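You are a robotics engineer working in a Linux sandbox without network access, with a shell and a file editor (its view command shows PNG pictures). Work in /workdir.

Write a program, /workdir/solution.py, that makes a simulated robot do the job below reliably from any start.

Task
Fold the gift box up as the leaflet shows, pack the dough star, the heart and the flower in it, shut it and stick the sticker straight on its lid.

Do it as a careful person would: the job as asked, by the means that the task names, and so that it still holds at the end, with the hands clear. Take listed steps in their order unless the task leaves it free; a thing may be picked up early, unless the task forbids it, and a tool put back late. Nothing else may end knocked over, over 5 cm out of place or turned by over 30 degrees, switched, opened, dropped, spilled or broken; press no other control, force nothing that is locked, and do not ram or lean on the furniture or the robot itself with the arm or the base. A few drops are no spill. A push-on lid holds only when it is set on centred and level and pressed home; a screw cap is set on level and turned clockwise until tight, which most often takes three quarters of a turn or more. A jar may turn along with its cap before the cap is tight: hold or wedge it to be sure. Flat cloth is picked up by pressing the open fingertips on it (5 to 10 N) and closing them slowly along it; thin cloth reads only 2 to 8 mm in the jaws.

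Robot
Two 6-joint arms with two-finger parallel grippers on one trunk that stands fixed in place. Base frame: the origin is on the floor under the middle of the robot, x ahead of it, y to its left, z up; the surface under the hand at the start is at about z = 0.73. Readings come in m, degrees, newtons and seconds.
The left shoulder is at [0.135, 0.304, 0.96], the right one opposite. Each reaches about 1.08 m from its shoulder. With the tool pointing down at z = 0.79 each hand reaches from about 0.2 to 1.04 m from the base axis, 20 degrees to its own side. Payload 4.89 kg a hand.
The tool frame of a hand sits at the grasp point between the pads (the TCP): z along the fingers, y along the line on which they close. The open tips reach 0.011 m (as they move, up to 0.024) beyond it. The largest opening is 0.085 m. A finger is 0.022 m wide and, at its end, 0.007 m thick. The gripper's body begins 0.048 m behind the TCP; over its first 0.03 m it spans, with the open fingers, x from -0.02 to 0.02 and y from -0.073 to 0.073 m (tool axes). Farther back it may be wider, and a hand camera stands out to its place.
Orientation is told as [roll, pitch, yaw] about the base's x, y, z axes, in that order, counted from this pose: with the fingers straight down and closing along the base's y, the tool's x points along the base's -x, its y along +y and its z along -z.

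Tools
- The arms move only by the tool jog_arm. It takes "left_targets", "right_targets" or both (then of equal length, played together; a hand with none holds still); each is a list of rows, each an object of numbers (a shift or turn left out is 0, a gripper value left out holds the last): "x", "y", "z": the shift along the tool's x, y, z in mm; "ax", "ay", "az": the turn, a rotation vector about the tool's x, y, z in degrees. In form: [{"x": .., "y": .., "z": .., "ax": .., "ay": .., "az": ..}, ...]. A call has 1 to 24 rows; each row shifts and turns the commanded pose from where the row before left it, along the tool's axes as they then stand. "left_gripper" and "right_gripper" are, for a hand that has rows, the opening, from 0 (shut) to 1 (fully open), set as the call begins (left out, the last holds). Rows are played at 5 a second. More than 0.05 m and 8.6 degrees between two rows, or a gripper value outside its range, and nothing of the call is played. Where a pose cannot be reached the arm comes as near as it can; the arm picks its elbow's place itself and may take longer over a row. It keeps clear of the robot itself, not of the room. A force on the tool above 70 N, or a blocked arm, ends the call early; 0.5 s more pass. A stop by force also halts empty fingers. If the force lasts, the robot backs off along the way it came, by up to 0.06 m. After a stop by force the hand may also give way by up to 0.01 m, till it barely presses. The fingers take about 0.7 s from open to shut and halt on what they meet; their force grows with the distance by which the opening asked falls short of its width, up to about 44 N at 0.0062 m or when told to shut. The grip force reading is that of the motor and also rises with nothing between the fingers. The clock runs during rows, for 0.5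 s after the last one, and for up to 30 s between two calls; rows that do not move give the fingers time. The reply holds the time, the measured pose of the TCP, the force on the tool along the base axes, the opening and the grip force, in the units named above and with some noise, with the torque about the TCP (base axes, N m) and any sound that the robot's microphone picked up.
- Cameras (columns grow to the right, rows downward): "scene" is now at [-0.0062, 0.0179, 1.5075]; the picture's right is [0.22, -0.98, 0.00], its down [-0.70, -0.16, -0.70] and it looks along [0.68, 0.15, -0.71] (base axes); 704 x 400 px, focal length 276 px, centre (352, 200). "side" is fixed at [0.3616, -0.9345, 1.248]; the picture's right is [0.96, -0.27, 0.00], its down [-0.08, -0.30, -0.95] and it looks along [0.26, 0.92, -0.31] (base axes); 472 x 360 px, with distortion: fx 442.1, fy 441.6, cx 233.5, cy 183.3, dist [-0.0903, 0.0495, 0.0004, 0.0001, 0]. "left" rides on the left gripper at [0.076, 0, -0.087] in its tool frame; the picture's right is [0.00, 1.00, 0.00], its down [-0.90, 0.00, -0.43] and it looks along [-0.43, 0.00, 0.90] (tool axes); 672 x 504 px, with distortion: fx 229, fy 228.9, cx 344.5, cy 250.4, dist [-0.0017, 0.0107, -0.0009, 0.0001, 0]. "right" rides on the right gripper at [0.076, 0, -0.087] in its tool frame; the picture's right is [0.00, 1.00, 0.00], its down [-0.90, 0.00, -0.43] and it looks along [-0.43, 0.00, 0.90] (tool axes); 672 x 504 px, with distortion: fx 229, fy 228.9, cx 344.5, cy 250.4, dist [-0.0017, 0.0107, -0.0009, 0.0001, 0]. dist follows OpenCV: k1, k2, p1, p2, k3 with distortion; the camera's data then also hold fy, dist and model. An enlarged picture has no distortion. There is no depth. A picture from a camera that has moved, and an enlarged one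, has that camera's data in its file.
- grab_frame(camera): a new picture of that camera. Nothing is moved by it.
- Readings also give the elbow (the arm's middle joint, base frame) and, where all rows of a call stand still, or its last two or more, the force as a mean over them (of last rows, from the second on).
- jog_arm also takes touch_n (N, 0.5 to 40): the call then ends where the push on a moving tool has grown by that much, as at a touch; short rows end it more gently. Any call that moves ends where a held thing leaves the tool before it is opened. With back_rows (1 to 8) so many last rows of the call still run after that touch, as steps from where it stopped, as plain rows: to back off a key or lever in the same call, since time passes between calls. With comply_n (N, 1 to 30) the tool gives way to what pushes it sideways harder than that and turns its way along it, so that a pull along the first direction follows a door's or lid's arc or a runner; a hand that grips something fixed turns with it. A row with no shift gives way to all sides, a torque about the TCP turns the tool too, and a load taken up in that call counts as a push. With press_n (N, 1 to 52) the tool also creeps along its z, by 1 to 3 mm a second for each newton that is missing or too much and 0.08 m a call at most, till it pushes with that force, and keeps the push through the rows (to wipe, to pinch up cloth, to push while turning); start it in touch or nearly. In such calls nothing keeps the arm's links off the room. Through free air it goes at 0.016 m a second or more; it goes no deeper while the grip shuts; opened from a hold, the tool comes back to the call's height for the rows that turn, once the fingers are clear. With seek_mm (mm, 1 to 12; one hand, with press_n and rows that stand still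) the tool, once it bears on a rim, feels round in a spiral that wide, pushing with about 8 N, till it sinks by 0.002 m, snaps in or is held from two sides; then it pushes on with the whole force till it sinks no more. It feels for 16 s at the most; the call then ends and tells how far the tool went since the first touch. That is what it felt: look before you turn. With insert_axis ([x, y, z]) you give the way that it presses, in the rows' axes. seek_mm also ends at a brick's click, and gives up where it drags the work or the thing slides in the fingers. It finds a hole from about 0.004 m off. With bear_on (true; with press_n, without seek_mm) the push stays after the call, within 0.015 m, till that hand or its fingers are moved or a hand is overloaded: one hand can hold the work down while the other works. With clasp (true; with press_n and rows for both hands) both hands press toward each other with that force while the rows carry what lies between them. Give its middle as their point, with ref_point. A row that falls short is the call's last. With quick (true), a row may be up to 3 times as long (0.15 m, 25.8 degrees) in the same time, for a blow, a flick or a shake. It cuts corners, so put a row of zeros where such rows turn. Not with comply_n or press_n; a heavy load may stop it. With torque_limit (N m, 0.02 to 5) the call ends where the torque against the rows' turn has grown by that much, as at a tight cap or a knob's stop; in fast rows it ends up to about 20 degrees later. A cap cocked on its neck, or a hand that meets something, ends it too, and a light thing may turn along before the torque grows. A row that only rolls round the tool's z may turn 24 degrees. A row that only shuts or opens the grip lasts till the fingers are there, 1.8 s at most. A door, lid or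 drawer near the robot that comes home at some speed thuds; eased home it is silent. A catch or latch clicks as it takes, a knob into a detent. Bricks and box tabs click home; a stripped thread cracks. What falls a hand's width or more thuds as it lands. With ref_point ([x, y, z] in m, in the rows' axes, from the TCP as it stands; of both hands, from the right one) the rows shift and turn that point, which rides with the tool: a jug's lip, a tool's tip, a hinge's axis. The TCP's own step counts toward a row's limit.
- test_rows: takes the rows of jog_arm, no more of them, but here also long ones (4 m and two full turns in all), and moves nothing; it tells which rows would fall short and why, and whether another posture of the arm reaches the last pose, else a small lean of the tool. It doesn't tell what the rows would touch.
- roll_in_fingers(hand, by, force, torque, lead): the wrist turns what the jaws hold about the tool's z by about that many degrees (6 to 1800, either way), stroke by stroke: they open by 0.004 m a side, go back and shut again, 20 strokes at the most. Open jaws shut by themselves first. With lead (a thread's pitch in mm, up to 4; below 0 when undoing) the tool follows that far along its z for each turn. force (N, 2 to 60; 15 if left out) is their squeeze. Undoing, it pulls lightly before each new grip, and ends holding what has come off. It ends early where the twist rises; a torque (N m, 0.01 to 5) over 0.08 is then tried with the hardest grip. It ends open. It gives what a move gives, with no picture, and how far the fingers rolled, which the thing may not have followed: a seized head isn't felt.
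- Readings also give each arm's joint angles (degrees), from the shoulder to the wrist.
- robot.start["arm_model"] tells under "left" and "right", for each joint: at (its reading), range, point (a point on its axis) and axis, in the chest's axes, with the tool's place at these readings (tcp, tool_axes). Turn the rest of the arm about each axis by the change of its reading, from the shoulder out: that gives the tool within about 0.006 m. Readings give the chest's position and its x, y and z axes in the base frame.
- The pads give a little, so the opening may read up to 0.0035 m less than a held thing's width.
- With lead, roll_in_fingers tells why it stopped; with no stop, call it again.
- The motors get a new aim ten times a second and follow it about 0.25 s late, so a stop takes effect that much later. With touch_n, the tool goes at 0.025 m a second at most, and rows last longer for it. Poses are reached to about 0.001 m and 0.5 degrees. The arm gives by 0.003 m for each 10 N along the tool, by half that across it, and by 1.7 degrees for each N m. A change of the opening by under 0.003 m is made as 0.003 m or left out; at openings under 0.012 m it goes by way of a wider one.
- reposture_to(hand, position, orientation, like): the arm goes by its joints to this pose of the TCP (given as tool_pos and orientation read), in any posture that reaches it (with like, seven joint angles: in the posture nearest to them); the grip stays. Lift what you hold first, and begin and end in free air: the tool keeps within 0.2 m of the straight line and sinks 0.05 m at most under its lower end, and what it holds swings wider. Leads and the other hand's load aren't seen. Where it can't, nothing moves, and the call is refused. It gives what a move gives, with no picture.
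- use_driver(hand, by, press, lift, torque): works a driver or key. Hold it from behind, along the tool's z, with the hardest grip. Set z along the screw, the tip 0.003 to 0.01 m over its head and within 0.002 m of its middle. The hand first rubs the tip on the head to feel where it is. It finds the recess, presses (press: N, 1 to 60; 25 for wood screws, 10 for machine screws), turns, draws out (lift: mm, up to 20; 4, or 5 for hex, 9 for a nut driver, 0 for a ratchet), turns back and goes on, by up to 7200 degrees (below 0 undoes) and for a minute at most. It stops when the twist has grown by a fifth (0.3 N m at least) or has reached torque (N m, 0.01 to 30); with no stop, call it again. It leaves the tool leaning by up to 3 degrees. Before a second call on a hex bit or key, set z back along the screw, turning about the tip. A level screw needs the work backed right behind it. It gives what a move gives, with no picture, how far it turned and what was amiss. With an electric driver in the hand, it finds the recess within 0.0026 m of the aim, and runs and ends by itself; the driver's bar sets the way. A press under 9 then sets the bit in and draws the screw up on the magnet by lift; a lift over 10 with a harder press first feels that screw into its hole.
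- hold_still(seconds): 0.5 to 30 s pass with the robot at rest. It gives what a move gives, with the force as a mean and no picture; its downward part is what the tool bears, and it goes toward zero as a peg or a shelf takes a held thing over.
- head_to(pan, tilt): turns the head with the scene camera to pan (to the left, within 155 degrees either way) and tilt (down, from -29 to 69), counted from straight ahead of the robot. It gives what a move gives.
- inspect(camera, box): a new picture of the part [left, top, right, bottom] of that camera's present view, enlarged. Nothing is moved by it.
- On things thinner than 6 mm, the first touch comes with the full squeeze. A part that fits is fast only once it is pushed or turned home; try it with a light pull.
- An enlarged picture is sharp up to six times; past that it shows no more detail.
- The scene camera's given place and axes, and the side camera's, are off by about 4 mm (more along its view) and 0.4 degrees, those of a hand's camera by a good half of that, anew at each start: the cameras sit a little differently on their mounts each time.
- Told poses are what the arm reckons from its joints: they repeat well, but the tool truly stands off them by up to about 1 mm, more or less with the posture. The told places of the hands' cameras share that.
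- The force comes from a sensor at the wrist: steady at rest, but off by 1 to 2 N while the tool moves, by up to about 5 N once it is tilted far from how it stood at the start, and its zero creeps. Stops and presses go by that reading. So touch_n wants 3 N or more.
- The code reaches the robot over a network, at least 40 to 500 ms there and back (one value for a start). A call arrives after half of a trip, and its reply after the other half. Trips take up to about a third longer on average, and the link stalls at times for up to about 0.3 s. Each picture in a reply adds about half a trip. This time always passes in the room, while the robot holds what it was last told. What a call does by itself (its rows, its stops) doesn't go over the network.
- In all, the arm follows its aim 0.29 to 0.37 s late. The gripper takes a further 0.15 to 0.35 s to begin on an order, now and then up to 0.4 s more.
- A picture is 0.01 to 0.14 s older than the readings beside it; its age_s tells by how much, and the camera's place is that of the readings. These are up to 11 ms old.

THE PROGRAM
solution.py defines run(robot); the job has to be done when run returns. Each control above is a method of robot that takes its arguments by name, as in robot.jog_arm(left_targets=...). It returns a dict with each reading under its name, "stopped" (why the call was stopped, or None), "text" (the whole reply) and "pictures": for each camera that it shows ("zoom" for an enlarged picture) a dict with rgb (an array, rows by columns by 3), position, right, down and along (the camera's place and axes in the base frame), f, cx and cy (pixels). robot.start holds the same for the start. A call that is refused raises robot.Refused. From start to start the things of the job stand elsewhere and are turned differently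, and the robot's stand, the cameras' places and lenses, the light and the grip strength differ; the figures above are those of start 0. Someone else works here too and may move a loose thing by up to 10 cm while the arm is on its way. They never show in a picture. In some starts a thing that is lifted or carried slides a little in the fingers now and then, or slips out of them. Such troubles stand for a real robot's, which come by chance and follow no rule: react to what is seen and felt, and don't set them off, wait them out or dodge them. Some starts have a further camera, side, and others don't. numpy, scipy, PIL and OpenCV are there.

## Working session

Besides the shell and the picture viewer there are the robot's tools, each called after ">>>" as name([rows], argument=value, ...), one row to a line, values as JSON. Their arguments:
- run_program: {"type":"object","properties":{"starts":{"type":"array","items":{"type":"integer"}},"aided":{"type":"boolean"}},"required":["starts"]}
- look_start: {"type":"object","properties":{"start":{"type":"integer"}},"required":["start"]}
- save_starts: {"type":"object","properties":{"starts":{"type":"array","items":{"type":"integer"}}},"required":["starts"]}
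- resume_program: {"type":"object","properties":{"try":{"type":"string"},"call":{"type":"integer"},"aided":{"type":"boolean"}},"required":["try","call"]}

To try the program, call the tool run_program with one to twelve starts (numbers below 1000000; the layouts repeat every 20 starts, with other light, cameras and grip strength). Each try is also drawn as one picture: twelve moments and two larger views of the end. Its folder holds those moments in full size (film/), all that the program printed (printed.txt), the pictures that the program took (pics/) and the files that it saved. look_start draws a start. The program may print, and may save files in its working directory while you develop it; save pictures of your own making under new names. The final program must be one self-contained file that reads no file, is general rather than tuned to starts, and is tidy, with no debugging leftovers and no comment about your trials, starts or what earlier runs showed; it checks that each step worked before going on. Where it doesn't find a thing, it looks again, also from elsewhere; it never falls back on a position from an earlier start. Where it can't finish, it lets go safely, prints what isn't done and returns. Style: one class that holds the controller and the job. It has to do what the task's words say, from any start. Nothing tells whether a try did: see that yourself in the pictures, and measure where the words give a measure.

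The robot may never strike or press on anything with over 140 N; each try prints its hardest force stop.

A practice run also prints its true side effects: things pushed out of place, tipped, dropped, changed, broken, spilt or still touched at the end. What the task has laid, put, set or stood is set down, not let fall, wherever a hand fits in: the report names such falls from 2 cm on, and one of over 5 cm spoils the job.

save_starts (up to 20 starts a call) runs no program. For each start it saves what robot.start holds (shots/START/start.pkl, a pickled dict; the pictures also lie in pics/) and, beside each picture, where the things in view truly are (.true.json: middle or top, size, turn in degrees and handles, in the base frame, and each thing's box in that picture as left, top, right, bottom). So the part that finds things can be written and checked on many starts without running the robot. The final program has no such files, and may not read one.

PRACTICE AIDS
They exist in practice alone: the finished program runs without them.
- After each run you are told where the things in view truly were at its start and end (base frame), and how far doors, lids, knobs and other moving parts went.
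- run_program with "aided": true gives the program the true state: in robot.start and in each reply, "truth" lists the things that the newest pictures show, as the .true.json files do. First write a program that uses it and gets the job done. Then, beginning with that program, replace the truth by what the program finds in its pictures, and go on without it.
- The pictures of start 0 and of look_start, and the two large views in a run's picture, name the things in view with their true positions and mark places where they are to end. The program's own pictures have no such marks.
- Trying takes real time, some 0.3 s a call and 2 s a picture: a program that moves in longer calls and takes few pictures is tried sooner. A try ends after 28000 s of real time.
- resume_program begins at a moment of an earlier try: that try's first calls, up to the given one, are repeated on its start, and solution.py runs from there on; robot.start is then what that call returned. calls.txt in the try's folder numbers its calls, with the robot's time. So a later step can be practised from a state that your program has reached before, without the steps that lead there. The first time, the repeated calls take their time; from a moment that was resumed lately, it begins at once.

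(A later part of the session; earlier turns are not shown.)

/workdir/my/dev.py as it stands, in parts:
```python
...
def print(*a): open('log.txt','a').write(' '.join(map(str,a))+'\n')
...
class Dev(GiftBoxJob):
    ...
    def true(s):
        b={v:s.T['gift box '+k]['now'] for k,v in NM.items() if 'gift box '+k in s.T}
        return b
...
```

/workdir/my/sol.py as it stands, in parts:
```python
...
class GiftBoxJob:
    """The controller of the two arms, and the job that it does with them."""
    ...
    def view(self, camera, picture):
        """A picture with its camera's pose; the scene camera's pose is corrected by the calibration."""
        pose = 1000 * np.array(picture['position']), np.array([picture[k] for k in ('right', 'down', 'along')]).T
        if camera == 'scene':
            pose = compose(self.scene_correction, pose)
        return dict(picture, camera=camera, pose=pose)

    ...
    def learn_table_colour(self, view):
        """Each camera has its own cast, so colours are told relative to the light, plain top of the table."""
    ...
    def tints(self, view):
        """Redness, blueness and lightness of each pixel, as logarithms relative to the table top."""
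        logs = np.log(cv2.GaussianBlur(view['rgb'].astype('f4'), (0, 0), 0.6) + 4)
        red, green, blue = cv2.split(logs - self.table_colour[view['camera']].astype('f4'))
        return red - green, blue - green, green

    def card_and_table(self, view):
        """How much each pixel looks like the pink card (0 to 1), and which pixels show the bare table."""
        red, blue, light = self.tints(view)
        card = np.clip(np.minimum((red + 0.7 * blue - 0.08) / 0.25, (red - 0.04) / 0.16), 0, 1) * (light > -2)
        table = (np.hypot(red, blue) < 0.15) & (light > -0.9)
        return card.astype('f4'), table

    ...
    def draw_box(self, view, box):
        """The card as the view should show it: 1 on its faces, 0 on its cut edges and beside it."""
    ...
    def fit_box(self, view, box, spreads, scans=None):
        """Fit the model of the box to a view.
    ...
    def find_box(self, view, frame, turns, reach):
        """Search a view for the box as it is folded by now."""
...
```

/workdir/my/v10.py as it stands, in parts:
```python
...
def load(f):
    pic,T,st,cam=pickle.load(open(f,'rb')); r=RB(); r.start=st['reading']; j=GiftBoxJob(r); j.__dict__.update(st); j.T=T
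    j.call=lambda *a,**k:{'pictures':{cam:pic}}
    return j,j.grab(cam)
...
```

```bash
cd /workdir; cat my/p1.py my/p2.py
```

```text
"""Fold a gift box from its flat blank, pack three dough shapes, shut it and stick the sticker on.

Lengths are in millimetres and angles in degrees. A pose is a pair (point, rotation matrix).
The box frame sits under the middle of the box's base: x to the right, y toward the lid, z up.
"""
import re
from collections import namedtuple
from contextlib import suppress
from functools import partial
from itertools import product

import cv2
import numpy as np
from scipy.spatial.transform import Rotation

HANDS = ('left', 'right')
SIDE = {'left': -1, 'right': 1}
OTHER = {'left': 'right', 'right': 'left'}

FULL_OPENING = 85.0
TIP = 24.0                      # the shut fingertips reach this far beyond the TCP
FINGERTIP = np.array([(x, y * width, z) for x in (-11, 11) for y in (-1, 1) for width, z in ((7, 0), (12.5, -6))])
HAND_HULL = np.array([(x, side * width, z) for side in (-1, 1) for x, width, z in (
    (-12, 40, 0), (12, 40, 0), (-20, 73, -75), (20, 73, -75),
    (95, 25, -100), (-55, 25, -120), (-65, 65, -300), (65, 65, -300))])
ORIGIN = np.zeros(3), np.eye(3)
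STRAIGHT_DOWN = np.diag([-1.0, 1, -1])
ARM_BASE = {'left': (60, 420), 'right': (60, -420)}
ARM_REACH = 890                 # from the arm's base axis, with the tool pointing down

TABLE_HEIGHT = 730.0            # roughly; it is felt before the work begins
TABLE_AHEAD = 700.0             # the middle of the area that is searched
FEEDER_HEIGHT = 75.0
CARD = 3.0
HALF_DEPTH = 56.5               # from the base's middle to the front and the back crease
LID_HINGE = (57.5, 56.5)        # y and z, once the back wall stands
LID_LENGTH = 109.5
BLANK_TAIL = 214.5              # from the back crease to the end of the tuck
EDGE_GAP = 76                   # base's middle behind the table's edge: the front wall overhangs
LEAST_EAR = 80
BLANK_MIDDLE = (0, 55, 0)
PRESS_SPOTS = np.array([(side * x, y, 0) for side in (-1, 1) for xs, ys in (
    ((20, 50), (-84, -30, 0, 30, 84, 140, 195, 240)), ((115, 170), (-25, 0, 25))) for x, y in product(xs, ys)])
FINGER_ROOM = [[(-215, -20), (215, -20), (215, 20), (-215, 20)]]
HAND_ROOM = [[(0, -110), (230, -110), (230, 115), (0, 115)], [(0, -25), (300, -25), (300, 25), (0, 25)]]

# Each panel: parent, anticlockwise outline that starts and ends on its crease, indices of its cut edges.
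PANELS = {
    'base': (None, [(-88, -56.5), (88, -56.5), (88, 56.5), (-88, 56.5)], ()),
    'front': ('base', [(-85, -56.5), (-85, -111.5), (85, -111.5), (85, -56.5)], (1,)),
    'back': ('base', [(85, 56.5), (85, 111.5), (-85, 111.5), (-85, 56.5)], ()),
    'lid': ('back', [(77.5, 111.5), (77.5, 221), (-77.5, 221), (-77.5, 111.5)], ()),
    'tuck': ('lid', [(72.5, 221), (72.5, 248), (69.5, 259), (61.5, 268), (50.5, 271), (-50.5, 271), (-61.5, 268),
                     (-69.5, 259), (-72.5, 248), (-72.5, 221)], range(9)),
    'right front ear': ('front', [(85, -110), (112, -107), (137.5, -93.5), (137.5, -63), (134, -59.5), (85, -59.5)],
                        range(5)),
    'right back ear': ('back', [(85, 59.5), (134, 59.5), (137.5, 63), (137.5, 93.5), (112, 107), (85, 110)], range(5)),
    'right wall': ('base', [(88, -57.5), (143, -57.5), (143, 57.5), (88, 57.5)], (0, 2)),
    'right rim': ('right wall', [(143, -55), (150, -55), (150, 55), (143, 55)], (0, 2)),
    'right lining': ('right rim', [(150, -54), (204, -51), (204, 51), (150, 54)], range(3)),
    'right wing': ('lid', [(77.5, 114), (95, 122), (106, 133), (116.5, 148), (123.5, 162), (123.5, 200), (77.5, 216)],
                   range(6)),
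}
PANELS.update({name.replace('right', 'left'): (parent.replace('right', 'left'), [(-x, y) for x, y in outline[::-1]], cuts)
               for name, (parent, outline, cuts) in PANELS.items() if name.startswith('right')})
BLANK = [outline for _, outline, _ in PANELS.values()]
SLOTS = list(product((-82, 82), (-40, -30, -20, 20, 30, 40)))
CUTS = np.vstack([SLOTS] + [np.linspace(*outline[i:i + 2], 12) for _, outline, cuts in PANELS.values() for i in cuts])

FEEDER = [(-60, -59), (60, -59), (60, 59), (-60, 59)]
STICKER = [(-42, -23), (42, -23), (42, 23), (-42, 23)]
STICKER_SPOT = (18, 2, 57)      # on the shut lid, as the leaflet shows it

DOUGH_HEIGHT = 18.0
CARRY_HEIGHT = 44.0
ROUND = np.radians(np.arange(0, 360, 6))
RAYS = np.column_stack([np.cos(ROUND), np.sin(ROUND)])
HALF_HEART = [(0, -25), (12, -15.5), (20.5, -6), (24.3, 4), (22.5, 11), (17.5, 15.5), (11, 16.5), (5, 14), (0, 9.3)]
# Each shape: its outline, its redness and blueness, the turn after which it looks the same, and how it is gripped (along
# x, round a point on y, at an opening that holds it gently); then the spot in the box where it is set down.
Shape = namedtuple('Shape', 'outline tint period grip_y opening spot')
SHAPES = {
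    'star': Shape(-RAYS[::6, ::-1] * np.tile([[28.4], [15.8]], (5, 1)), (0.47, -1.5), 72, -5.5, 49.5, (-14, 19)),
    'heart': Shape(np.array(HALF_HEART + [(-x, y) for x, y in HALF_HEART[-2:0:-1]]), (1.25, 0.3), 360, 0, 48, (-6, -23)),
    'flower': Shape(RAYS * (20.3 + 5.7 * np.abs(np.sin(3 * ROUND[:, None])) ** 0.8), (-1.28, 0.46), 60, 0, 45.6, (19, 21)),
}


def vector(*values):
    return np.array(values, float)


def cos_sin(degrees):
    return np.cos(np.radians(degrees)), np.sin(np.radians(degrees))


def turned(axis, degrees):
    """Rotation matrix about 'x', 'y', 'z' or a vector."""
    axis = np.eye(3)['xyz'.index(axis)] if isinstance(axis, str) else axis / np.linalg.norm(axis)
    return Rotation.from_rotvec(axis * np.radians(degrees)).as_matrix()


def wrapped(degrees):
    return (degrees + 180) % 360 - 180


def heading(rotation):
    return np.degrees(np.arctan2(rotation[1, 0], rotation[0, 0]))


def outof(frame, points):
    """Points given in a frame, expressed in that frame's parent."""
    return np.asarray(points, float) @ frame[1].T + frame[0]


def into(frame, points):
    return (np.asarray(points, float) - frame[0]) @ frame[1]


def compose(frame, pose):
    return outof(frame, pose[0]), frame[1] @ pose[1]


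def relative(frame, pose):
    return into(frame, pose[0]), frame[1].T @ pose[1]


def flat(outline, z=0.0):
    return np.column_stack([outline, np.full(len(outline), z)])


def unit(direction):
    return direction / np.linalg.norm(direction)


def tool(right=0.0, back=0.0, closing=(-1, 0, 0)):
    """Tool orientation in the box frame, with the hand leaning by so many degrees toward +x and toward +y."""
    along = -unit(vector(np.tan(np.radians(right)), np.tan(np.radians(back)), 1))
    across = unit(vector(*closing) - along * (along @ closing))
    return np.column_stack([np.cross(across, along), across, along])


def crosswise(hand, outward, back=0.0):
    """Tool orientation with the fingers closing along y and the hand's camera on the outer side."""
    return tool(SIDE[hand] * outward, back, (0, -SIDE[hand], 0))


def raised(pose, height):
    return pose[0] + (0, 0, height), pose[1]


def backed(pose, distance):
    return pose[0] - pose[1][:, 2] * distance, pose[1]


def twist(start, end):
    return Rotation.from_matrix(start[1].T @ end[1]).as_rotvec()


def between(start, end, share):
    return start[0] + share * (end[0] - start[0]), start[1] @ Rotation.from_rotvec(share * twist(start, end)).as_matrix()


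def row_between(start, end):
    shift = into(backed(start, TIP), backed(end, TIP)[0])
    return dict(zip(('x', 'y', 'z', 'ax', 'ay', 'az'), map(float, [*shift, *np.degrees(twist(start, end))])))


def square(size):
    return np.ones((size, size), 'u1')


def layers(outline, height):
    """An upright body as a stack of its outlines."""
    return [flat(outline, z) for z in np.arange(0, height + 1, 6)]


class GiftBoxJob:
    """The controller of the two arms, and the job that it does with them."""

    def __init__(self, robot):
        self.robot = robot
        self.reading = robot.start
        self.aim = {hand: self.pose(hand) for hand in HANDS}
        self.holder = None
        self.frames = {}
        self.table_colour = {}
        self.scene_correction = ORIGIN
        self.box = dict.fromkeys([*PANELS, 'pitch', 'roll', 'rock'], 0.0)      # the angle of each crease, and the pose
        self.box.update(x=TABLE_AHEAD, y=0.0, z=TABLE_HEIGHT, yaw=-90.0)
        self.edge = None
        self.low_things = self.tall_things = None
        self.packed = {}

    # ------------------------------------------------------------------ moving the hands

    def call(self, control, **arguments):
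        reply = getattr(self.robot, control)(**arguments)
        if 'left_tool_pos' in reply:
            self.reading = reply
        return reply

    def pose(self, hand):
        """The measured pose of the place that the fingertips have when they are shut."""
        rotation = Rotation.from_euler('xyz', self.reading[hand + '_orientation'], degrees=True).as_matrix() * (-1, 1, -1)
        return backed((1000 * np.array(self.reading[hand + '_tool_pos']), rotation), -TIP)

    def lifting_force(self, hand):
        return self.reading[hand + '_ft_force'][2]

    def opening(self, hand):
        return 1000 * self.reading[hand + '_opening']

    @property
    def frame(self):
        return self.frame_of(self.box)

    def at(self, x, y, z, rotation):
        return compose(self.frame, (vector(x, y, z), rotation))

    def touching(self, point, normal, rotation, gap=CARD / 2):
        """The pose in which the shut fingertips bear on a face of the box through that point."""
        normal = vector(*normal)
        return self.at(*(point + normal * (gap - (FINGERTIP @ rotation.T @ normal).min())), rotation)

    def tracks(self, paths, step):
        """The paths cut into rows, so that both hands pass their poses together."""
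        tracks = {hand: [self.aim[hand]] for hand in paths}
        for leg in range(max(map(len, paths.values()))):
            ends = {hand: (tracks[hand][-1], path[min(leg, len(path) - 1)]) for hand, path in paths.items()}
            count = max(max(np.linalg.norm(end[0] - start[0]) / step, np.degrees(np.linalg.norm(twist(start, end))) / 8)
                        for start, end in ends.values())
            count = max(1, int(np.ceil(count - 1e-3)))
            for hand, (start, end) in ends.items():
                tracks[hand] += [between(start, end, (k + 1) / count) for k in range(count)]
        return tracks

    def move(self, paths, openings=None, step=45, wait=0, **options):
        """Lead one hand or both through their poses. Returns the text of the replies."""
        paths = {hand: [*path, *path[-1:] * wait] for hand, path in paths.items()}
        grips = {hand + '_gripper': opening / FULL_OPENING for hand, opening in (openings or {}).items()}
        text = ''
        while all(paths.values()):
            tracks = self.tracks(paths, step)
            rows = {hand + '_targets': list(map(row_between, track[:24], track[1:])) for hand, track in tracks.items()}
            reply = self.call('jog_arm', **rows, **grips, **options)
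            text += reply['text']
            played = 24
            for hand, track in tracks.items():
                self.aim[hand] = self.pose(hand) if reply['stopped'] or 'short by' in reply['text'] else track[:25][-1]
            if reply['stopped']:
                if 'left the tool' in reply['stopped']:
                    played = int(re.search(r'\d+|$', reply['stopped']).group() or 1) - 1
                elif 'touch_n' in options:
                    break
                else:
                    raise RuntimeError(f"a hand was stopped ({reply['stopped']})")
            paths = {hand: track[played + 1:] for hand, track in tracks.items()}
        return text

    def go(self, hand, *poses, opening=None, **options):
        return self.move({hand: poses}, None if opening is None else {hand: opening}, **options)

    def grip(self, hand, opening):
        self.go(hand, self.aim[hand], opening=opening, wait=4)

    def bear_down(self, hand, force):
        """Press straight down, and keep pressing while the other hand works."""
        down = [float(v) for v in -self.aim[hand][1][2]]
        self.call('jog_arm', **{hand + '_targets': [{'x': 0.0}] * 8}, press_n=force, bear_on=True, insert_axis=down)
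        self.aim[hand] = self.pose(hand)

    def arrive(self, hand, *poses, **options):
        """Go to a pose in free air, and count the next moves from where the hand really comes to rest."""
        self.go(hand, *poses, wait=2, **options)
        self.aim[hand] = self.pose(hand)

    def lift_off(self, hand):
        self.arrive(hand, raised(self.pose(hand), 30))

    def reachable(self, hand, *poses):
        rows = list(map(row_between, [self.aim[hand], *poses], poses))
        text = self.call('test_rows', **{hand + '_targets': rows})['text']
        return 'short by' not in text and "robot's body" not in text

    def beside(self, hand):
        """Where a hand waits next to the box, out of the head camera's view of it."""
        return self.at(SIDE[hand] * 260, -40, 190, tool(SIDE[hand] * 10))

    def stand_aside(self):
        """Take both hands out of the head camera's view of the table."""
        aside = {hand: (vector(480, -SIDE[hand] * 580, self.box['z'] + 300), STRAIGHT_DOWN) for hand in HANDS}
        self.move({hand: [raised(self.aim[hand], max(0, self.box['z'] + 170 - self.aim[hand][0][2])), aside[hand]]
                   for hand in HANDS}, dict.fromkeys(HANDS, 0), wait=1)
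        self.aim = {hand: self.pose(hand) for hand in HANDS}

    def let_go(self):
        """Open both hands where they are, draw them back along the fingers and take them aside."""
        self.holder = None
        self.aim = {hand: self.pose(hand) for hand in HANDS}
        self.move({hand: [self.aim[hand]] for hand in HANDS},
                  {hand: min(self.opening(hand) + 15, FULL_OPENING) for hand in HANDS}, wait=4)
        self.move({hand: [backed(self.aim[hand], 90)] for hand in HANDS}, step=15)
        self.stand_aside()
```

```bash
cd /workdir; cat my/p3.py my/p3b.py
```

```text
    # ------------------------------------------------------------------ pictures

    def view(self, camera, picture):
        """A picture with its camera's pose; the scene camera's pose is corrected by the calibration."""
        pose = 1000 * np.array(picture['position']), np.array([picture[k] for k in ('right', 'down', 'along')]).T
        if camera == 'scene':
            pose = compose(self.scene_correction, pose)
        return dict(picture, camera=camera, pose=pose)

    def grab(self, camera):
        view = self.frames[camera] = self.view(camera, self.call('grab_frame', camera=camera)['pictures'][camera])
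        if camera not in self.table_colour:
            self.learn_table_colour(view)
        return view

    def learn_table_colour(self, view):
        """Each camera has its own cast, so colours are told relative to the light, plain top of the table."""
        around = np.mgrid[-80:171:10, -480:481:10].reshape(2, -1).T + (self.box['x'], view['pose'][0][1])
        colours = self.sample(view, view['rgb'], flat(around, self.box['z'])[None])[0]
        logs = np.log(colours[colours.any(axis=1)] + 4.0)
        logs = logs[logs[:, 1] > np.percentile(logs[:, 1], 90) - 0.5]
        pinkness = logs @ (1, -2, 1)
        self.table_colour[view['camera']] = np.median(logs[pinkness < np.percentile(pinkness, 25) + 0.15], axis=0)

    def zoom(self, camera, points, margin):
        """An enlarged picture of the part of the camera's last frame that shows these points."""
        frame = self.frames[camera]
        pixels = self.project(frame, points)
        margin *= frame['f'] / into(frame['pose'], points)[:, 2].min()
        size = np.array(frame['rgb'].shape[1::-1])
        low = np.clip(pixels.min(axis=0) - margin, 0, size - 40)
        high = np.clip(pixels.max(axis=0) + margin, low + 40, size)
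        box = [int(v) for v in (*low, *high)]
        return self.view(camera, self.call('inspect', camera=camera, box=box)['pictures']['zoom'])

    def views(self):
        """Pictures of the table to search: first the head camera's, then the hand cameras' from above."""
        self.stand_aside()
        yield self.grab('scene')
        for hand in HANDS:
            self.stand_aside()
            self.arrive(hand, (vector(min(self.box['x'] + 160, 820), -SIDE[hand] * 260, self.box['z'] + 300), STRAIGHT_DOWN))
            yield self.grab(hand)

    @staticmethod
    def project(view, points):
        seen = into(view['pose'], points)
        depth = np.maximum(seen[..., 2], 10)
        x, y = seen[..., 0] / depth, seen[..., 1] / depth
        if view.get('dist') is not None:
            k1, k2, p1, p2, k3 = view['dist']
            r2 = np.minimum(x * x + y * y, 4)
            gain = 1 + r2 * (k1 + r2 * (k2 + r2 * k3))
            x, y = x * gain + 2 * p1 * x * y + p2 * (r2 + 2 * x * x), y * gain + 2 * p2 * x * y + p1 * (r2 + 2 * y * y)
        return np.stack([view['cx'] + view['f'] * x, view['cy'] + view.get('fy', view['f']) * y], axis=-1)

    def sample(self, view, image, points):
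        return cv2.remap(image, self.project(view, points).astype('f4'), None, cv2.INTER_LINEAR)

    def plan_view(self, view, image, frame, reach, cell):
        """The image laid onto the plane z = 0 of a frame: columns along x, rows along y, the origin in the middle."""
        steps = np.arange(-int(reach / cell), int(reach / cell) + 1) * cell
        x, y = np.meshgrid(steps, steps)
        return self.sample(view, image, outof(frame, np.stack([x, y, 0 * x], axis=-1)))

    def tints(self, view):
        """Redness, blueness and lightness of each pixel, as logarithms relative to the table top."""
        logs = np.log(cv2.GaussianBlur(view['rgb'].astype('f4'), (0, 0), 0.6) + 4)
        red, green, blue = cv2.split(logs - self.table_colour[view['camera']].astype('f4'))
        return red - green, blue - green, green

    def card_and_table(self, view):
        """How much each pixel looks like the pink card (0 to 1), and which pixels show the bare table."""
        red, blue, light = self.tints(view)
        card = np.clip(np.minimum((red + 0.7 * blue - 0.08) / 0.25, (red - 0.04) / 0.16), 0, 1) * (light > -2)
        table = (np.hypot(red, blue) < 0.15) & (light > -0.9)
        return card.astype('f4'), table

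    def darkness(self, view):
        """1 where a pixel is as black as the sticker's feeder."""
        red, blue, light = self.tints(view)
        return ((light < -0.9) & (red < 0.3)).astype('f4')

    def covered(self, view, corners):
        """The pixels that a convex body covers."""
        outline = cv2.convexHull(np.int32(self.project(view, corners)))
        return cv2.fillConvexPoly(np.zeros(view['rgb'].shape[:2], 'u1'), outline, 1)

    def robot_mask(self, view):
        """The pixels that a hand or a forearm may cover."""
        mask = np.zeros(view['rgb'].shape[:2], 'u1')
        for hand in HANDS:
            pose = self.pose(hand)
            joints = np.array([backed(pose, 280)[0], 1000 * np.array(self.reading[hand + '_elbow'])])
            forearm = (joints[:, None] + 90 * np.vstack([np.eye(3), -np.eye(3)])).reshape(-1, 3)
            for points in (outof(pose, HAND_HULL), forearm):
                if hand != view['camera'] and into(view['pose'], points)[:, 2].min() > 30:
                    mask |= self.covered(view, points)
        return mask

    def match(self, view, likeness, frame, faces, turns, reach, cell):
        """Where, within reach of a frame's origin, a body stands best on that frame's plane.

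        Returns the quality (1 for a perfect silhouette) and the body's pose.
        """
        eye = into(frame, view['pose'][0])
        shadows = [[(eye + (face @ turned('z', turn).T - eye) * eye[2] / (eye[2] - face[:, 2:]))[:, :2] for face in faces]
                   for turn in turns]
        half = int(max(np.abs(np.vstack(shadow)).max() for shadow in shadows) / cell) + 10
        plan = self.plan_view(view, likeness, frame, reach + half * cell, cell)
        best = (-np.inf, None)
        for turn, shadow in zip(turns, shadows):
            fine = np.zeros((4 * (2 * half + 1),) * 2, 'f4')
            for polygon in shadow:
                cv2.fillPoly(fine, [np.int32((polygon / cell + half) * 4 + 2)], 1)
            body = cv2.resize(fine, None, fx=0.25, fy=0.25, interpolation=cv2.INTER_AREA)
            kernel = (2 * body - cv2.dilate(body, square(15))) / body.sum()
            scores = cv2.matchTemplate(plan, kernel, cv2.TM_CCORR)
            _, quality, _, place = cv2.minMaxLoc(scores)
            if quality > best[0]:
                shift = (np.array(place) - (len(scores) - 1) / 2) * cell
                best = quality, compose(frame, (vector(*shift, 0), turned('z', turn)))
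        return best

    def search(self, name, likeness_in, faces, turns, closer_look, least):
        """Search the table for a body; the likeliest places get a closer look, which has to reach the least quality."""
        table = outof(self.edge, flat([(x, y) for x in range(-800, 801, 200) for y in (0, 550)]))
        for view in self.views():
            likeness = likeness_in(view) * (self.covered(view, table) > self.robot_mask(view))
            if view['camera'] in HANDS:     # from its own fingertips down, a hand's camera shows that hand
                likeness[int(self.project(view, self.pose(view['camera'])[0])[1]):] = 0
            found = [(0.0, None)]
            while len(found) < 6 and found[-1][0] < least + 0.06:
                quality, rough = self.match(view, likeness, self.frame, faces, turns, 700, 4)
                if quality < 0.25:
                    break
                corners = outof(rough, np.vstack(faces))
                found.append(closer_look(self.zoom(view['camera'], corners, 40), rough))
                likeness *= 1 - self.covered(view, corners)
            quality, pose = max(found, key=lambda candidate: candidate[0])
            if quality > least:
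                self.stand_aside()
                return pose
        raise RuntimeError(f'the {name} is not to be seen')

    # ------------------------------------------------------------------ seeing the box

    @staticmethod
    def frame_of(box):
        return (vector(box['x'], box['y'], box['z']),
                Rotation.from_euler('xyz', [box['pitch'], box['roll'], box['yaw']], degrees=True).as_matrix())

    @staticmethod
    def panel_poses(box, frame):
        """The pose of each panel. 'rock' tips the base up round the back crease, when the lid's end lies flat."""
        poses = {}
        for name, (parent, outline, _) in PANELS.items():
            if name == 'base':
                start, end, angle = *flat(outline[2:], CARD / 2), box['rock']
            else:
                start, end, angle = *flat([outline[0], outline[-1]], CARD / 2), box[name]
            fold = turned(end - start if name == 'base' else start - end, angle)
            poses[name] = compose(frame if name in ('base', 'back') else poses[parent], (start - fold @ start, fold))
        return poses

    def box_faces(self, box, frame):
        return [outof(pose, flat(PANELS[name][1], CARD)) for name, pose in self.panel_poses(box, frame).items()]

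    def zoom_on_box(self, camera):
        return self.zoom(camera, np.vstack(self.box_faces(self.box, self.frame)), 35)

    def draw_box(self, view, box):
        """The card as the view should show it: 1 on its faces, 0 on its cut edges and beside it."""
        height, width = view['rgb'].shape[:2]
        image = np.zeros((2 * height, 2 * width), 'u1')
        eye = view['pose'][0]
        panels = []
        for name, pose in self.panel_poses(box, self.frame_of(box)).items():
            _, outline, cuts = PANELS[name]
            if not (name.endswith('ear') and box[name.split()[0] + ' rim'] > 45):
                near = CARD * (into(pose, eye)[2] > CARD / 2)
                faces = outof(pose, [flat(outline, near), flat(outline, CARD - near)])
                panels.append((np.linalg.norm(faces.mean(axis=(0, 1)) - eye), faces, cuts))
        for distance, faces, cuts in sorted(panels, key=lambda panel: -panel[0]):
            near, far = np.int32(self.project(view, faces) * 32 + 8)
            cv2.line(image, (near[0] + far[0]) // 2, (near[-1] + far[-1]) // 2, 255,
                     max(1, int(2 * CARD * view['f'] / distance) - 1), shift=4)
            for i in cuts:
                cv2.fillConvexPoly(image, np.array([near[i], near[i + 1], far[i + 1], far[i]]), 0, shift=4)
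            cv2.fillConvexPoly(image, near, 255, shift=4)
        return cv2.resize(image, (width, height), interpolation=cv2.INTER_AREA).astype('f4') / 255

    def fit_box(self, view, box, spreads, scans=None):
        """Fit the model of the box to a view.

        spreads names the values that may change, with their uncertainty; scans lists, for creases that may be
        far off, the range of angles to try. Returns the fitted values and the share of the model's outline that is seen.
        """
        box, prior = dict(box), dict(box)
        card, table = self.card_and_table(view)
        scale = view['f'] / np.linalg.norm(self.frame_of(box)[0] - view['pose'][0])
        brush = square(int(4 * scale) * 2 + 1)
        hidden = cv2.dilate(self.robot_mask(view), brush) & ~table & ((card < 0.5) | (self.tints(view)[2] < -1.2))
        hidden = cv2.dilate(cv2.morphologyEx(hidden, cv2.MORPH_OPEN, brush), square(3))
        cut_edges = cv2.morphologyEx(card, cv2.MORPH_BLACKHAT, brush)
        evidence = cv2.GaussianBlur((2 * card - 1 - 3 * cut_edges) * (hidden == 0), (0, 0), scale)
        for blur, stride in ((5, 6), (5, 6), (2.5, 0), (2.5, 0), (1.2, 0), (1.2, 2), (0.8, 0)):
            if stride:
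                for name, (low, high) in (scans or {}).items():
                    angles = np.arange(low, high + 1, stride)
                    scores = [np.vdot(self.draw_box(view, {**box, name: a}), evidence) for a in angles]
                    box[name] = prior[name] = float(angles[np.argmax(scores)])

            def soft(image):
                return cv2.GaussianBlur(image, (0, 0), blur * scale)

            drawn = self.draw_box(view, box)
            slopes = [soft((self.draw_box(view, {**box, name: box[name] + step})
                            - self.draw_box(view, {**box, name: box[name] - step})) * (hidden == 0)) / (2 * step)
                      for name in spreads for step in [blur * (0.6 if name in 'x y z' else 0.3)]]
            slopes.append(soft(cv2.morphologyEx(drawn, cv2.MORPH_GRADIENT, square(3)) * (hidden == 0)))
            jacobian = np.array([slope.ravel() for slope in slopes]) * (0.2 * np.sqrt(blur) / scale)
            error = soft((card - drawn) * (hidden == 0)).ravel() * (0.2 * np.sqrt(blur) / scale)
            weights = 1 / np.array([*spreads.values(), 10.0]) ** 2
            offsets = np.array([prior[name] - box[name] for name in spreads] + [0])
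            change = np.linalg.solve(jacobian @ jacobian.T + np.diag(weights), jacobian @ error + weights * offsets)
            for name, amount in zip(spreads, change):
                box[name] += amount
        drawn = self.draw_box(view, box)
        band = cv2.morphologyEx(np.uint8(drawn > 0.5), cv2.MORPH_GRADIENT, brush) > hidden
        inside, outside = band & (drawn > 0.9), band & (drawn < 0.1)
        return box, (card[inside].sum() / (inside.sum() + 100) - card[outside].sum() / (outside.sum() + 1))

    def rocks(self):
        """Whether only the back crease is bent, so that the blank may rest on either half."""
        return 3 < self.box['back'] + self.box['rock'] < 50

    def find_box(self, view, frame, turns, reach):
        """Search a view for the box as it is folded by now."""
        bend, best = self.box['back'] + self.box['rock'], 0.45
        for rock in (0, bend) if self.rocks() else (0,):
            box = dict(self.box, back=bend - rock, rock=rock)
            quality, (place, rotation) = self.match(view, self.card_and_table(view)[0], frame,
                                                    self.box_faces(box, ORIGIN), turns, reach, 5)
            if quality > best:
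                best, self.box = quality, dict(box, x=place[0], y=place[1], yaw=heading(rotation))
        return best > 0.45

    def search_box(self, frame, turns, reach):
        """Find the box with the hands out of the way; if only a hand's camera shows it, turn the head toward it."""
        for view in self.views():
            if self.find_box(view, frame, turns, reach):
                break
        else:
            raise RuntimeError('the box is not to be seen')
        if view['camera'] != 'scene':
            self.stand_aside()
            x, y, z = self.frame[0] - self.frames['scene']['pose'][0]
            pan, tilt = np.degrees(np.arctan2([y, -z], [x, np.hypot(x, y)]))
            self.call('head_to', pan=float(pan), tilt=float(tilt))
            self.grab('scene')

    def look_at_box(self, creases=()):
        """Measure where the box stands and how far its loose creases are folded; the named ones may be at any angle."""
        if min(self.box['left lining'], self.box['right lining']) > 45:
            loose = ['lid', 'tuck', 'left wing', 'right wing']
        else:
            loose = [name for name in ('front', 'back', 'left wall', 'right wall') if self.box[name] > 8]
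        ranges = {name: (self.box[name] - 12, self.box[name] + 12) for name in loose}
        if self.rocks():
            ranges.update(rock=(0, 36), back=(-6, 36))
        ranges.update(dict.fromkeys(creases, (-30, 120)))
        spreads = {'x': 10, 'y': 10, 'yaw': 5, **dict.fromkeys(ranges, 5)}
        for attempt in range(3):
            view = self.zoom_on_box('scene')
            box, quality = self.fit_box(view, self.box, spreads, ranges)
            if quality > 0.5:
                self.box = box
                return view
            if attempt:
                self.let_go()
                self.search_box(self.frame, range(-60, 61, 4), 200)
            else:
                self.find_box(self.grab('scene'), self.frame, range(-60, 61, 4), 200)
        raise RuntimeError('the box is not to be seen')

    # ------------------------------------------------------------------ the table

    @property
    def table_top(self):
        return vector(TABLE_AHEAD, 0, self.box['z']), turned('z', -90)

    def survey(self):
        """Find the table's front edge, the blank, and how much room the other things leave."""
        self.search_box(self.table_top, range(0, 360, 4), 380)
        self.look_at_box()
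        self.find_edge(self.frames['scene'])
        self.map_obstacles(self.frames['scene'])

    def find_edge(self, view):
        """The edge is the line along which the light table top ends toward the robot."""
        table_top = self.table_top
        _, blue, light = self.tints(view)
        table = self.plan_view(view, self.card_and_table(view)[1].astype('f4'), table_top, 500, 2)
        brightness = self.plan_view(view, np.exp(blue + light), table_top, 500, 2)
        step = np.maximum(np.roll(brightness, -2, axis=0) - np.roll(brightness, 2, axis=0), 0) * np.roll(table, -6, axis=0)
        columns, rows = np.arange(-250, 251), np.arange(30, 260)
        best = 0
        for slant in np.arange(-12, 12.1, 0.25):
            lines = np.int32(rows[:, None] + 0.5 + columns * np.tan(np.radians(slant)))
            scores = step[np.clip(lines, 3, 490), columns + 250].mean(axis=1)
            if scores.max() > best:
                best = scores.max()
                self.edge = compose(table_top, (vector(0, 2 * (rows[scores.argmax()] - 250), 0), turned('z', slant)))
        if best < 0.1:
            raise RuntimeError("the table's edge is not to be seen")

    def map_obstacles(self, view):
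        """Outline points, in the edge's frame, of all other things on the table and of the tall feeder."""
        things = ~self.card_and_table(view)[1] & (cv2.dilate(self.draw_box(view, self.box), square(5)) == 0)
        low = np.uint8(self.plan_view(view, things.astype('f4'), self.edge, 600, 4) > 0.5)
        dark = self.darkness(view)
        foot, top = (cv2.morphologyEx(np.uint8(self.plan_view(view, dark, raised(self.edge, z), 600, 4) > 0.5),
                                      cv2.MORPH_CLOSE, square(23)) for z in (0, FEEDER_HEIGHT))
        outlines = []
        for mask, size in ((low, 4), (foot & top, 13)):
            mask[:155] = 0
            mask &= cv2.dilate(cv2.morphologyEx(mask, cv2.MORPH_OPEN, square(size)), square(size | 1))
            contours = cv2.findContours(mask, cv2.RETR_EXTERNAL, cv2.CHAIN_APPROX_NONE)[0]
            outlines.append(4.0 * (np.vstack([[(150, 300)], *(contour[::2, 0] for contour in contours)]) - 150))
        self.low_things, self.tall_things = outlines

    @staticmethod
    def crowding(zone, things, places, margin=35):
        """A cost for each place of the blank, which grows as things come near to a zone round it or into that zone."""
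        mask = np.zeros((301, 301), 'u1')
        for polygon in zone:
            cv2.fillPoly(mask, [np.int32(np.subtract(polygon, BLANK_MIDDLE[:2]) / 4 + 150.5)], 1)
        room = 4 * (cv2.distanceTransform(1 - mask, cv2.DIST_L2, 5) - cv2.distanceTransform(mask, cv2.DIST_L2, 5))
        x, y = things[:, 0] - places[..., :1], things[:, 1] - places[..., 1:2]
        cos, sin = cos_sin(places[..., 2:])
        columns, rows = (np.clip(np.int32(values / 4 + 150.5), 0, 300) for values in (cos * x + sin * y, cos * y - sin * x))
        return np.maximum(1 - room[rows, columns].min(axis=-1) / margin, 0) ** 2
```

```bash
cd /workdir; cat my/p8.py my/dev.py; cat runs/085_start50/calls.txt | cut -c1-220; ls runs/085_start50 runs/085_start50/pics
```

```text
    # ------------------------------------------------------------------ the job

    def until(self, done, action, attempts=4):
        """Carry out an action and check its result, again if need be. The action is told the number of the attempt."""
        for attempt in range(attempts):
            try:
                action(attempt)
            except (RuntimeError, self.robot.Refused) as trouble:
                print(f'Letting go to look again: {trouble}.')
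                self.let_go()
            if done():
                return
        raise RuntimeError(f'{attempts} attempts did not do it')

    def steps(self):
        """What there is to do, in the leaflet's order."""
        def fold(action, creases, *hand):
            return partial(self.until, partial(self.folded, creases), partial(action, *hand))

        steps = [("bring the blank to the table's edge", self.place_blank),
                 ('calibrate the head camera', self.calibrate),
                 ('start the back crease', fold(self.start_back_crease, {'back': 12})),
                 ('fold the front wall', fold(self.fold_front, {'front': 66})),
                 ('raise the back wall', fold(self.raise_back, {'back': 45})),
                 ('fold the back wall', fold(self.fold_back, {'back': 85, 'left back ear': -40, 'right back ear': -40}))]
        for hand in HANDS[::-1]:
            ears = {f'{hand} {end} ear': LEAST_EAR for end in ('front', 'back')}
            steps.append((f'fold the {hand} ears', fold(self.fold_ears, ears, hand)))
        for hand in HANDS:
            steps.append((f'start the {hand} crease', fold(self.start_side_crease, {f'{hand} wall': 12}, hand)))
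            if hand == 'left':
                steps.append(('set the back wall upright', fold(self.straighten_back, {'back': 83})))
            steps.append((f'fold the {hand} side', fold(self.fold_side, {f'{hand} wall': 84}, hand)))
        steps.append(('fold the tuck', fold(self.fold_tuck, {'tuck': 50})))
        for hand in HANDS[::-1]:
            steps.append((f'fold the {hand} wing', fold(self.fold_wing, {f'{hand} wing': 75}, hand)))
        for name in SHAPES:
            pack = partial(self.until, partial(self.is_packed, name), partial(self.pack, name), 6)
            steps.append((f'pack the {name}', pack))
        return steps + [('shut the box', partial(self.until, self.is_shut, self.shut)),
                        ('stick the sticker on', partial(self.until, self.is_stuck, self.stick))]

    def run(self):
        steps = self.steps()
        try:
            while steps:
                steps[0][1]()
                steps.pop(0)
            self.stand_aside()
            print('The box is folded, packed, shut and labelled.')
        except Exception as trouble:
            print(f"Stopped: {trouble}. Not done: {', '.join(what for what, _ in steps) or 'nothing'}.")
            with suppress(RuntimeError, self.robot.Refused):
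                self.let_go()


def run(robot):
    GiftBoxJob(robot).run()


# ======================= DEV HARNESS
import pickle, base64, time, traceback
np.set_printoptions(precision=1,suppress=True,linewidth=200)
def print(*a): open('log.txt','a').write(' '.join(map(str,a))+'\n')
NM={'front wall':'front','back wall':'back','lid':'lid','tuck flap':'tuck'}
for h in HANDS: NM.update({f'{h} front ear':f'{h} front ear',f'{h} back ear':f'{h} back ear',f'{h} outer wall':f'{h} wall',f'{h} wall top':f'{h} rim',f'{h} inner wall':f'{h} lining',f'{h} lid wing':f'{h} wing'})
AB={v:(v if ' ' not in v else v[0].upper()+(v.split()[1][0]+'e' if 'ear' in v else v.split()[1][:3])) for v in NM.values()}
def f1(v): return '('+','.join(f'{x:.1f}' for x in v)+')'
class Dev(GiftBoxJob):
    def __init__(s,robot):
        s.T={}; s.fresh=set(); s.calls=0; s.np=0; s.tag=''; s.verbose=False; s.fmax=0; s.last={}
        super().__init__(robot)
    def call(s,control,**k):
        r=super().call(control,**k); s.calls+=1
        t=r.get('truth')
        if t:
            t=t.get('things',t) if isinstance(t,dict) else t
            s.fresh={e['name'] for e in t}; s.T.update({e['name']:e for e in t})
        if control=='jog_arm':
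            who=sys._getframe(1)
            while who.f_code.co_name in('move','go','grip','call','lift_off','arrive'): who=who.f_back
            x=[l for l in r['text'].split('\n') if ('short' in l or 'heard' in l or 'stopped' in l) and 'force on the tool changed' not in l]
            F=max(np.linalg.norm(r[h+'_ft_force']) for h in HANDS)
            if x or s.verbose or F>42:
                print(f'   #{s.calls} {who.f_code.co_name}:{who.f_lineno}',s.hands([h for h in HANDS if h+'_targets' in k]),*[l[:150] for l in x],s.angles() if s.verbose else '')
        if control=='test_rows' and (s.verbose or 'short' in r['text']): print('  test',r['text'][:300].replace('\n',' '))
        if control in('inspect','grab_frame'):
            s.np+=1; pic=list(r['pictures'].values())[0]
            pickle.dump((pic,dict(s.T),s.state()|dict(reading={a:b for a,b in s.reading.items() if a not in('pictures','truth')}),k['camera']),open(f'p{s.np:03d}_{s.tag}.pkl','wb'))
        return r
    def hands(s,hs):
        return ' '.join(f"{h[0].upper()}{f1(into(s.frame,s.pose(h)[0]))} F{f1(np.array(s.reading[h+'_ft_force'])@s.frame[1])} o{s.opening(h):.1f}" for h in hs)
    def true(s):
        b={v:s.T['gift box '+k]['now'] for k,v in NM.items() if 'gift box '+k in s.T}
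        return b
    def angles(s):
        t=s.true(); o=' '.join(f'{AB[k]}={v:.0f}' for k,v in t.items() if abs(v-s.last.get(k,0))>2.5)
        s.last.update({k:v for k,v in t.items() if abs(v-s.last.get(k,0))>2.5}); return o
    def err(s):
        e=s.T.get('gift box')
        return 'err'+f1([*into(s.frame,1000*np.array(e['centre']))[:2],wrapped(e['yaw']-s.box['yaw'])]) if e else ''
    def fit_box(s,*a,**k):
        b,s.q=super().fit_box(*a,**k); return b,s.q
    def look_at_box(s,creases=(),*a,**k):
        old=s.frame; v=super().look_at_box(creases,*a,**k); t=s.true()
        print(f"  look q{s.q:.2f} mv{f1([*into(old,s.frame[0])[:2],wrapped(s.box['yaw']-heading(old[1]))])}",s.err(),' '.join(f"{AB.get(n,n)} {s.box[n]:.0f}/{t.get(n,np.nan):.0f}" for n in creases or ()),'|',s.angles())
        return v
    def tp(s,n):
        e=s.T.get('dough star' if n=='star' else n)
        return f"{n}{f1(into(s.frame,1000*np.array(e['centre'])))}y{wrapped(e['yaw']-s.box['yaw']):.0f}t{e.get('tilt',0):.0f}" if e else ''
    def match_shape(s,v,n,*a):
        q,p=super().match_shape(v,n,*a)
        if q>0.4: print(f"  {v['camera']} {n} q{q:.2f} {f1(into(s.frame,p[0]))}y{heading(s.frame[1].T@p[1]):.0f} true",s.tp(n))
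        return q,p
    def match_sticker(s,v,near,*a):
        q,p=super().match_sticker(v,near,*a); e=s.T.get('sticker',{})
        print(f"  {v['camera']} sticker q{q:.2f} {f1(into(s.frame,p[0]))}y{heading(s.frame[1].T@p[1]):.1f} rel{f1(into(near,p[0])[:2])} true",s.tp('sticker'),e.get('foot_top_z'))
        return q,p
    def is_shut(s):
        r=super().is_shut(); print(f"  shut? {r} lid {s.box['lid']:.1f} q{s.q:.2f} true",s.true().get('lid')); return r
    def choose_grip(s,*a):
        r=super().choose_grip(*a); print('  grip',r); return r
    def squeeze(s,h):
        f=super().squeeze(h); print(f'  force {f:.1f} o{s.opening(h):.1f}'); return f
    def state(s): return {k:v for k,v in s.__dict__.items() if k not in('robot','reading','T','fresh','verbose','frames') and not callable(v)}|dict(frames={c:{**v,'rgb':np.zeros(v['rgb'].shape[:2]+(0,))} for c,v in s.frames.items()})
import sys,zlib
def run(robot):
    j=Dev(robot); first=0
    if STATE:
        j.__dict__.update(pickle.loads(zlib.decompress(base64.b64decode(STATE)))); first=j.index
    for i,(name,step) in enumerate(j.steps()):
        if i<first: continue
        j.index=i; j.tag=''.join(w[:4] for w in name.split() if w not in('the','fold','to'))[:12]; pickle.dump(j.state(),open(f'state{i}.pkl','wb'))
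        if i>=LAST: break
        j.verbose=i in VERBOSE
        print(f"[{i}] {name} #{j.calls} t={j.reading['t']:.0f}",j.err())
        try: step()
        except (RuntimeError,robot.Refused) as e:
            print('FAILED',e); break
        except Exception:
            print(traceback.format_exc()); break
    print(f"end #{j.calls} t={j.reading['t']:.0f}",j.err())
1 4.2 s jog_arm
2 4.3 s grab_frame
3 4.7 s inspect
4 8.9 s jog_arm
5 10.9 s jog_arm
6 12.7 s jog_arm
7 14.4 s jog_arm
8 18.6 s jog_arm
9 18.7 s grab_frame
10 19.1 s inspect
11 19.5 s grab_frame
12 19.8 s inspect
13 22.2 s jog_arm
14 24.2 s jog_arm
15 26.1 s jog_arm
16 27.5 s jog_arm
17 27.6 s grab_frame
18 27.9 s inspect
19 30.6 s jog_arm
20 32.6 s jog_arm
21 34.8 s jog_arm
22 36.2 s jog_arm
23 36.4 s grab_frame
24 38.9 s jog_arm
25 40.9 s jog_arm
26 43.1 s jog_arm
runs/085_start50:
calls.txt
film
film.png
pics
printed.txt
solution.py

runs/085_start50/pics:
000_left.json
000_left.png
000_right.json
000_right.png
000_scene.json
000_scene.png
000_side.json
000_side.png
002_scene.json
002_scene.png
003_zoom.json
003_zoom.png
011_scene.json
011_scene.png
012_zoom.json
012_zoom.png
013_scene.json
013_scene.png
014_zoom.json
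014_zoom.png
020_scene.json
020_scene.png
021_zoom.json
021_zoom.png
027_scene.json
027_scene.png
```

```bash
cd /workdir; cat runs/085_start50/pics/003_zoom.json | head -c 900; echo; cat > my/v20.py <<'E'
import sys,json,pickle; sys.path.insert(0,'my')
from sol import *
np.set_printoptions(precision=1,suppress=True,linewidth=200)
d='runs/085_start50/pics/'
def pic(n):
    j=json.load(open(d+n+'.json')); j['rgb']=cv2.imread(d+n+'.png')[...,::-1].copy(); return j
class Rb:
    start=dict(left_tool_pos=[.48,.58,1.054],right_tool_pos=[.48,-.58,1.054],left_orientation=[0,0,0],right_orientation=[0,0,0],left_elbow=[0.1,.45,1.38],right_elbow=[.1,-.45,1.38])
J=GiftBoxJob(Rb())
v=J.view('scene',pic('002_scene')); J.frames['scene']=v; J.learn_table_colour(v); print(J.table_colour)
for a,b in (('002_scene','003_zoom'),('011_scene','012_zoom'),('013_scene','014_zoom'),('020_scene','021_zoom')):
    v=J.view('scene',pic(a)); J.frames['scene']=v
    print(J.find_box(v,J.table_top,range(0,360,4),380),[round(J.box[k],1) for k in ('x','y','z','yaw')])
    z=J.view('scene',pic(b))
    for dz in (0,-5,5,10,20):
        bx,q=J.fit_box(z,dict(J.box,z=730+dz),{'x':10,'y':10,'yaw':5},{})
        print(' ',dz,round(q,2),[round(bx[k],1) for k in ('x','y','z','yaw')])
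    c,t=J.card_and_table(z); r,bl,l=J.tints(z)
    print('  card red/blue',np.median(r[c>0.3]),np.median(bl[c>0.3]),np.median(c[c>0.3]))
    cv2.imwrite('my/a.png',np.vstack([z['rgb'][...,::-1],np.uint8(np.dstack([c*255,J.draw_box(z,bx)*0+c*255,c*255]))]))
E
python3 my/v20.py
```

```text
{"position": [-0.0064, -0.001, 1.5038], "right": [-0.0124, -0.9999, 0.0], "down": [-0.744, 0.0093, -0.6681], "along": [0.6681, -0.0083, -0.744], "f": 1148.4, "cx": 429.6, "cy": 228.6, "age_s": 0.045}
{'scene': array([5.2, 5. , 4.8])}
True [np.float64(675.0), np.float64(60.0), 730.0, np.float64(-106.0)]
  0 0.51 [np.float64(675.3), np.float64(61.6), 730, np.float64(-107.6)]
  -5 0.38 [np.float64(679.8), np.float64(61.9), 725, np.float64(-107.6)]
  5 0.66 [np.float64(670.8), np.float64(61.4), 735, np.float64(-107.6)]
  10 0.78 [np.float64(666.2), np.float64(61.1), 740, np.float64(-107.6)]
  20 0.83 [np.float64(657.3), np.float64(60.5), 750, np.float64(-107.6)]
  card red/blue 0.266968 0.20659494 1.0
True [np.float64(675.0), np.float64(60.0), 730.0, np.float64(-106.0)]
  0 0.51 [np.float64(673.5), np.float64(60.6), 730, np.float64(-106.0)]
  -5 0.37 [np.float64(678.0), np.float64(60.8), 725, np.float64(-106.0)]
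  5 0.65 [np.float64(669.0), np.float64(60.3), 735, np.float64(-106.0)]
  10 0.78 [np.float64(664.5), np.float64(60.0), 740, np.float64(-106.0)]
  20 0.83 [np.float64(655.6), np.float64(59.5), 750, np.float64(-106.1)]
  card red/blue 0.26680422 0.20651889 1.0
True [np.float64(675.0), np.float64(60.0), 730.0, np.float64(-106.0)]
  0 0.51 [np.float64(673.5), np.float64(60.6), 730, np.float64(-106.0)]
  -5 0.37 [np.float64(678.0), np.float64(60.8), 725, np.float64(-106.0)]
  5 0.65 [np.float64(669.0), np.float64(60.3), 735, np.float64(-106.0)]
  10 0.78 [np.float64(664.5), np.float64(60.0), 740, np.float64(-106.0)]
  20 0.83 [np.float64(655.6), np.float64(59.5), 750, np.float64(-106.1)]
  card red/blue 0.2668438 0.20656347 1.0
True [np.float64(675.0), np.float64(60.0), 730.0, np.float64(-106.0)]
  0 0.51 [np.float64(673.5), np.float64(60.6), 730, np.float64(-106.0)]
  -5 0.37 [np.float64(678.0), np.float64(60.8), 725, np.float64(-106.0)]
  5 0.65 [np.float64(669.0), np.float64(60.3), 735, np.float64(-106.0)]
  10 0.78 [np.float64(664.5), np.float64(60.0), 740, np.float64(-106.0)]
  20 0.83 [np.float64(655.6), np.float64(59.4), 750, np.float64(-106.0)]
  card red/blue 0.26681614 0.2065959 1.0
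```

```bash
cd /workdir; ls shots | tr '\n' ' '; python3 - <<'E'
import json,glob
for s in range(0,60):
    f=glob.glob(f'shots/{s}/pics/*scene.true.json')
    if not f: continue
    t=json.load(open(f[0])); t=t.get('things',t) if isinstance(t,dict) else t
    e=[x for x in t if x['name']=='gift box']
    c=json.load(open(f[0].replace('.true','')))
    print(s,e[0]['centre'] if e else None,e[0].get('foot_top_z') if e else None,e[0].get('yaw') if e else None,c['position'])
E
my/mk last=1 v=0; cat runs/085_start50/printed.txt
```

```text
0 1 10 11 12 13 14 15 16 17 18 19 2 3 4 5 6 7 8 9 0 [0.629, 0.135, 0.731] [0.73, 0.733] -76.0 [-0.0062, 0.0179, 1.5075]
1 [0.571, -0.043, 0.731] [0.73, 0.733] -105.0 [-0.0067, -0.0006, 1.5034]
2 [0.819, 0.128, 0.731] [0.73, 0.733] 118.0 [-0.0048, 0.0102, 1.5076]
3 [0.649, 0.024, 0.731] [0.73, 0.733] -80.0 [-0.0043, 0.0036, 1.5074]
4 [0.559, 0.153, 0.731] [0.73, 0.733] -125.0 [-0.0088, 0.0084, 1.501]
5 [0.457, 0.064, 0.731] [0.73, 0.733] -92.0 [-0.0126, 0.0151, 1.4973]
6 [0.647, 0.108, 0.731] [0.73, 0.733] -88.0 [-0.0043, 0.0105, 1.5085]
7 [0.681, 0.041, 0.731] [0.73, 0.733] -98.0 [-0.0036, 0.0014, 1.5084]
8 [0.66, 0.138, 0.731] [0.73, 0.733] -84.0 [-0.0041, 0.0122, 1.5092]
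9 [0.541, 0.111, 0.731] [0.73, 0.733] -95.0 [-0.0082, 0.0035, 1.5012]
10 [0.664, 0.054, 0.731] [0.73, 0.733] -107.0 [-0.0055, -0.0, 1.5053]
11 [0.529, 0.006, 0.731] [0.73, 0.733] -147.0 [-0.0154, -0.0075, 1.4925]
12 [0.632, -0.092, 0.731] [0.73, 0.733] 54.0 [-0.007, -0.0072, 1.5035]
13 [0.565, -0.099, 0.731] [0.73, 0.733] -106.0 [-0.0091, -0.0036, 1.5]
14 [0.688, -0.015, 0.731] [0.73, 0.733] -92.0 [-0.0051, -0.0041, 1.5062]
15 [0.546, -0.073, 0.731] [0.73, 0.733] -102.0 [-0.0087, -0.0041, 1.5007]
16 [0.548, 0.106, 0.731] [0.73, 0.733] -82.0 [-0.0089, 0.0058, 1.5004]
17 [0.585, 0.07, 0.731] [0.73, 0.733] -99.0 [-0.0079, -0.0013, 1.5016]
18 [0.564, -0.02, 0.731] [0.73, 0.733] -100.0 [-0.0098, -0.004, 1.4992]
19 [0.538, 0.127, 0.731] [0.73, 0.733] -77.0 [-0.0088, 0.0159, 1.5026]
Stopped: the box is not to be seen. Not done: bring the blank to the table's edge, calibrate the head camera, start the back crease, fold the front wall, raise the back wall, fold the back wall, fold the right ears, fold the left ears, start the left crease, set the back wall upright, fold the left side, start the right crease, fold the right side, fold the tuck, fold the right wing, fold the left wing, pack the star, pack the heart, pack the flower, shut the box, stick the sticker on.
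```

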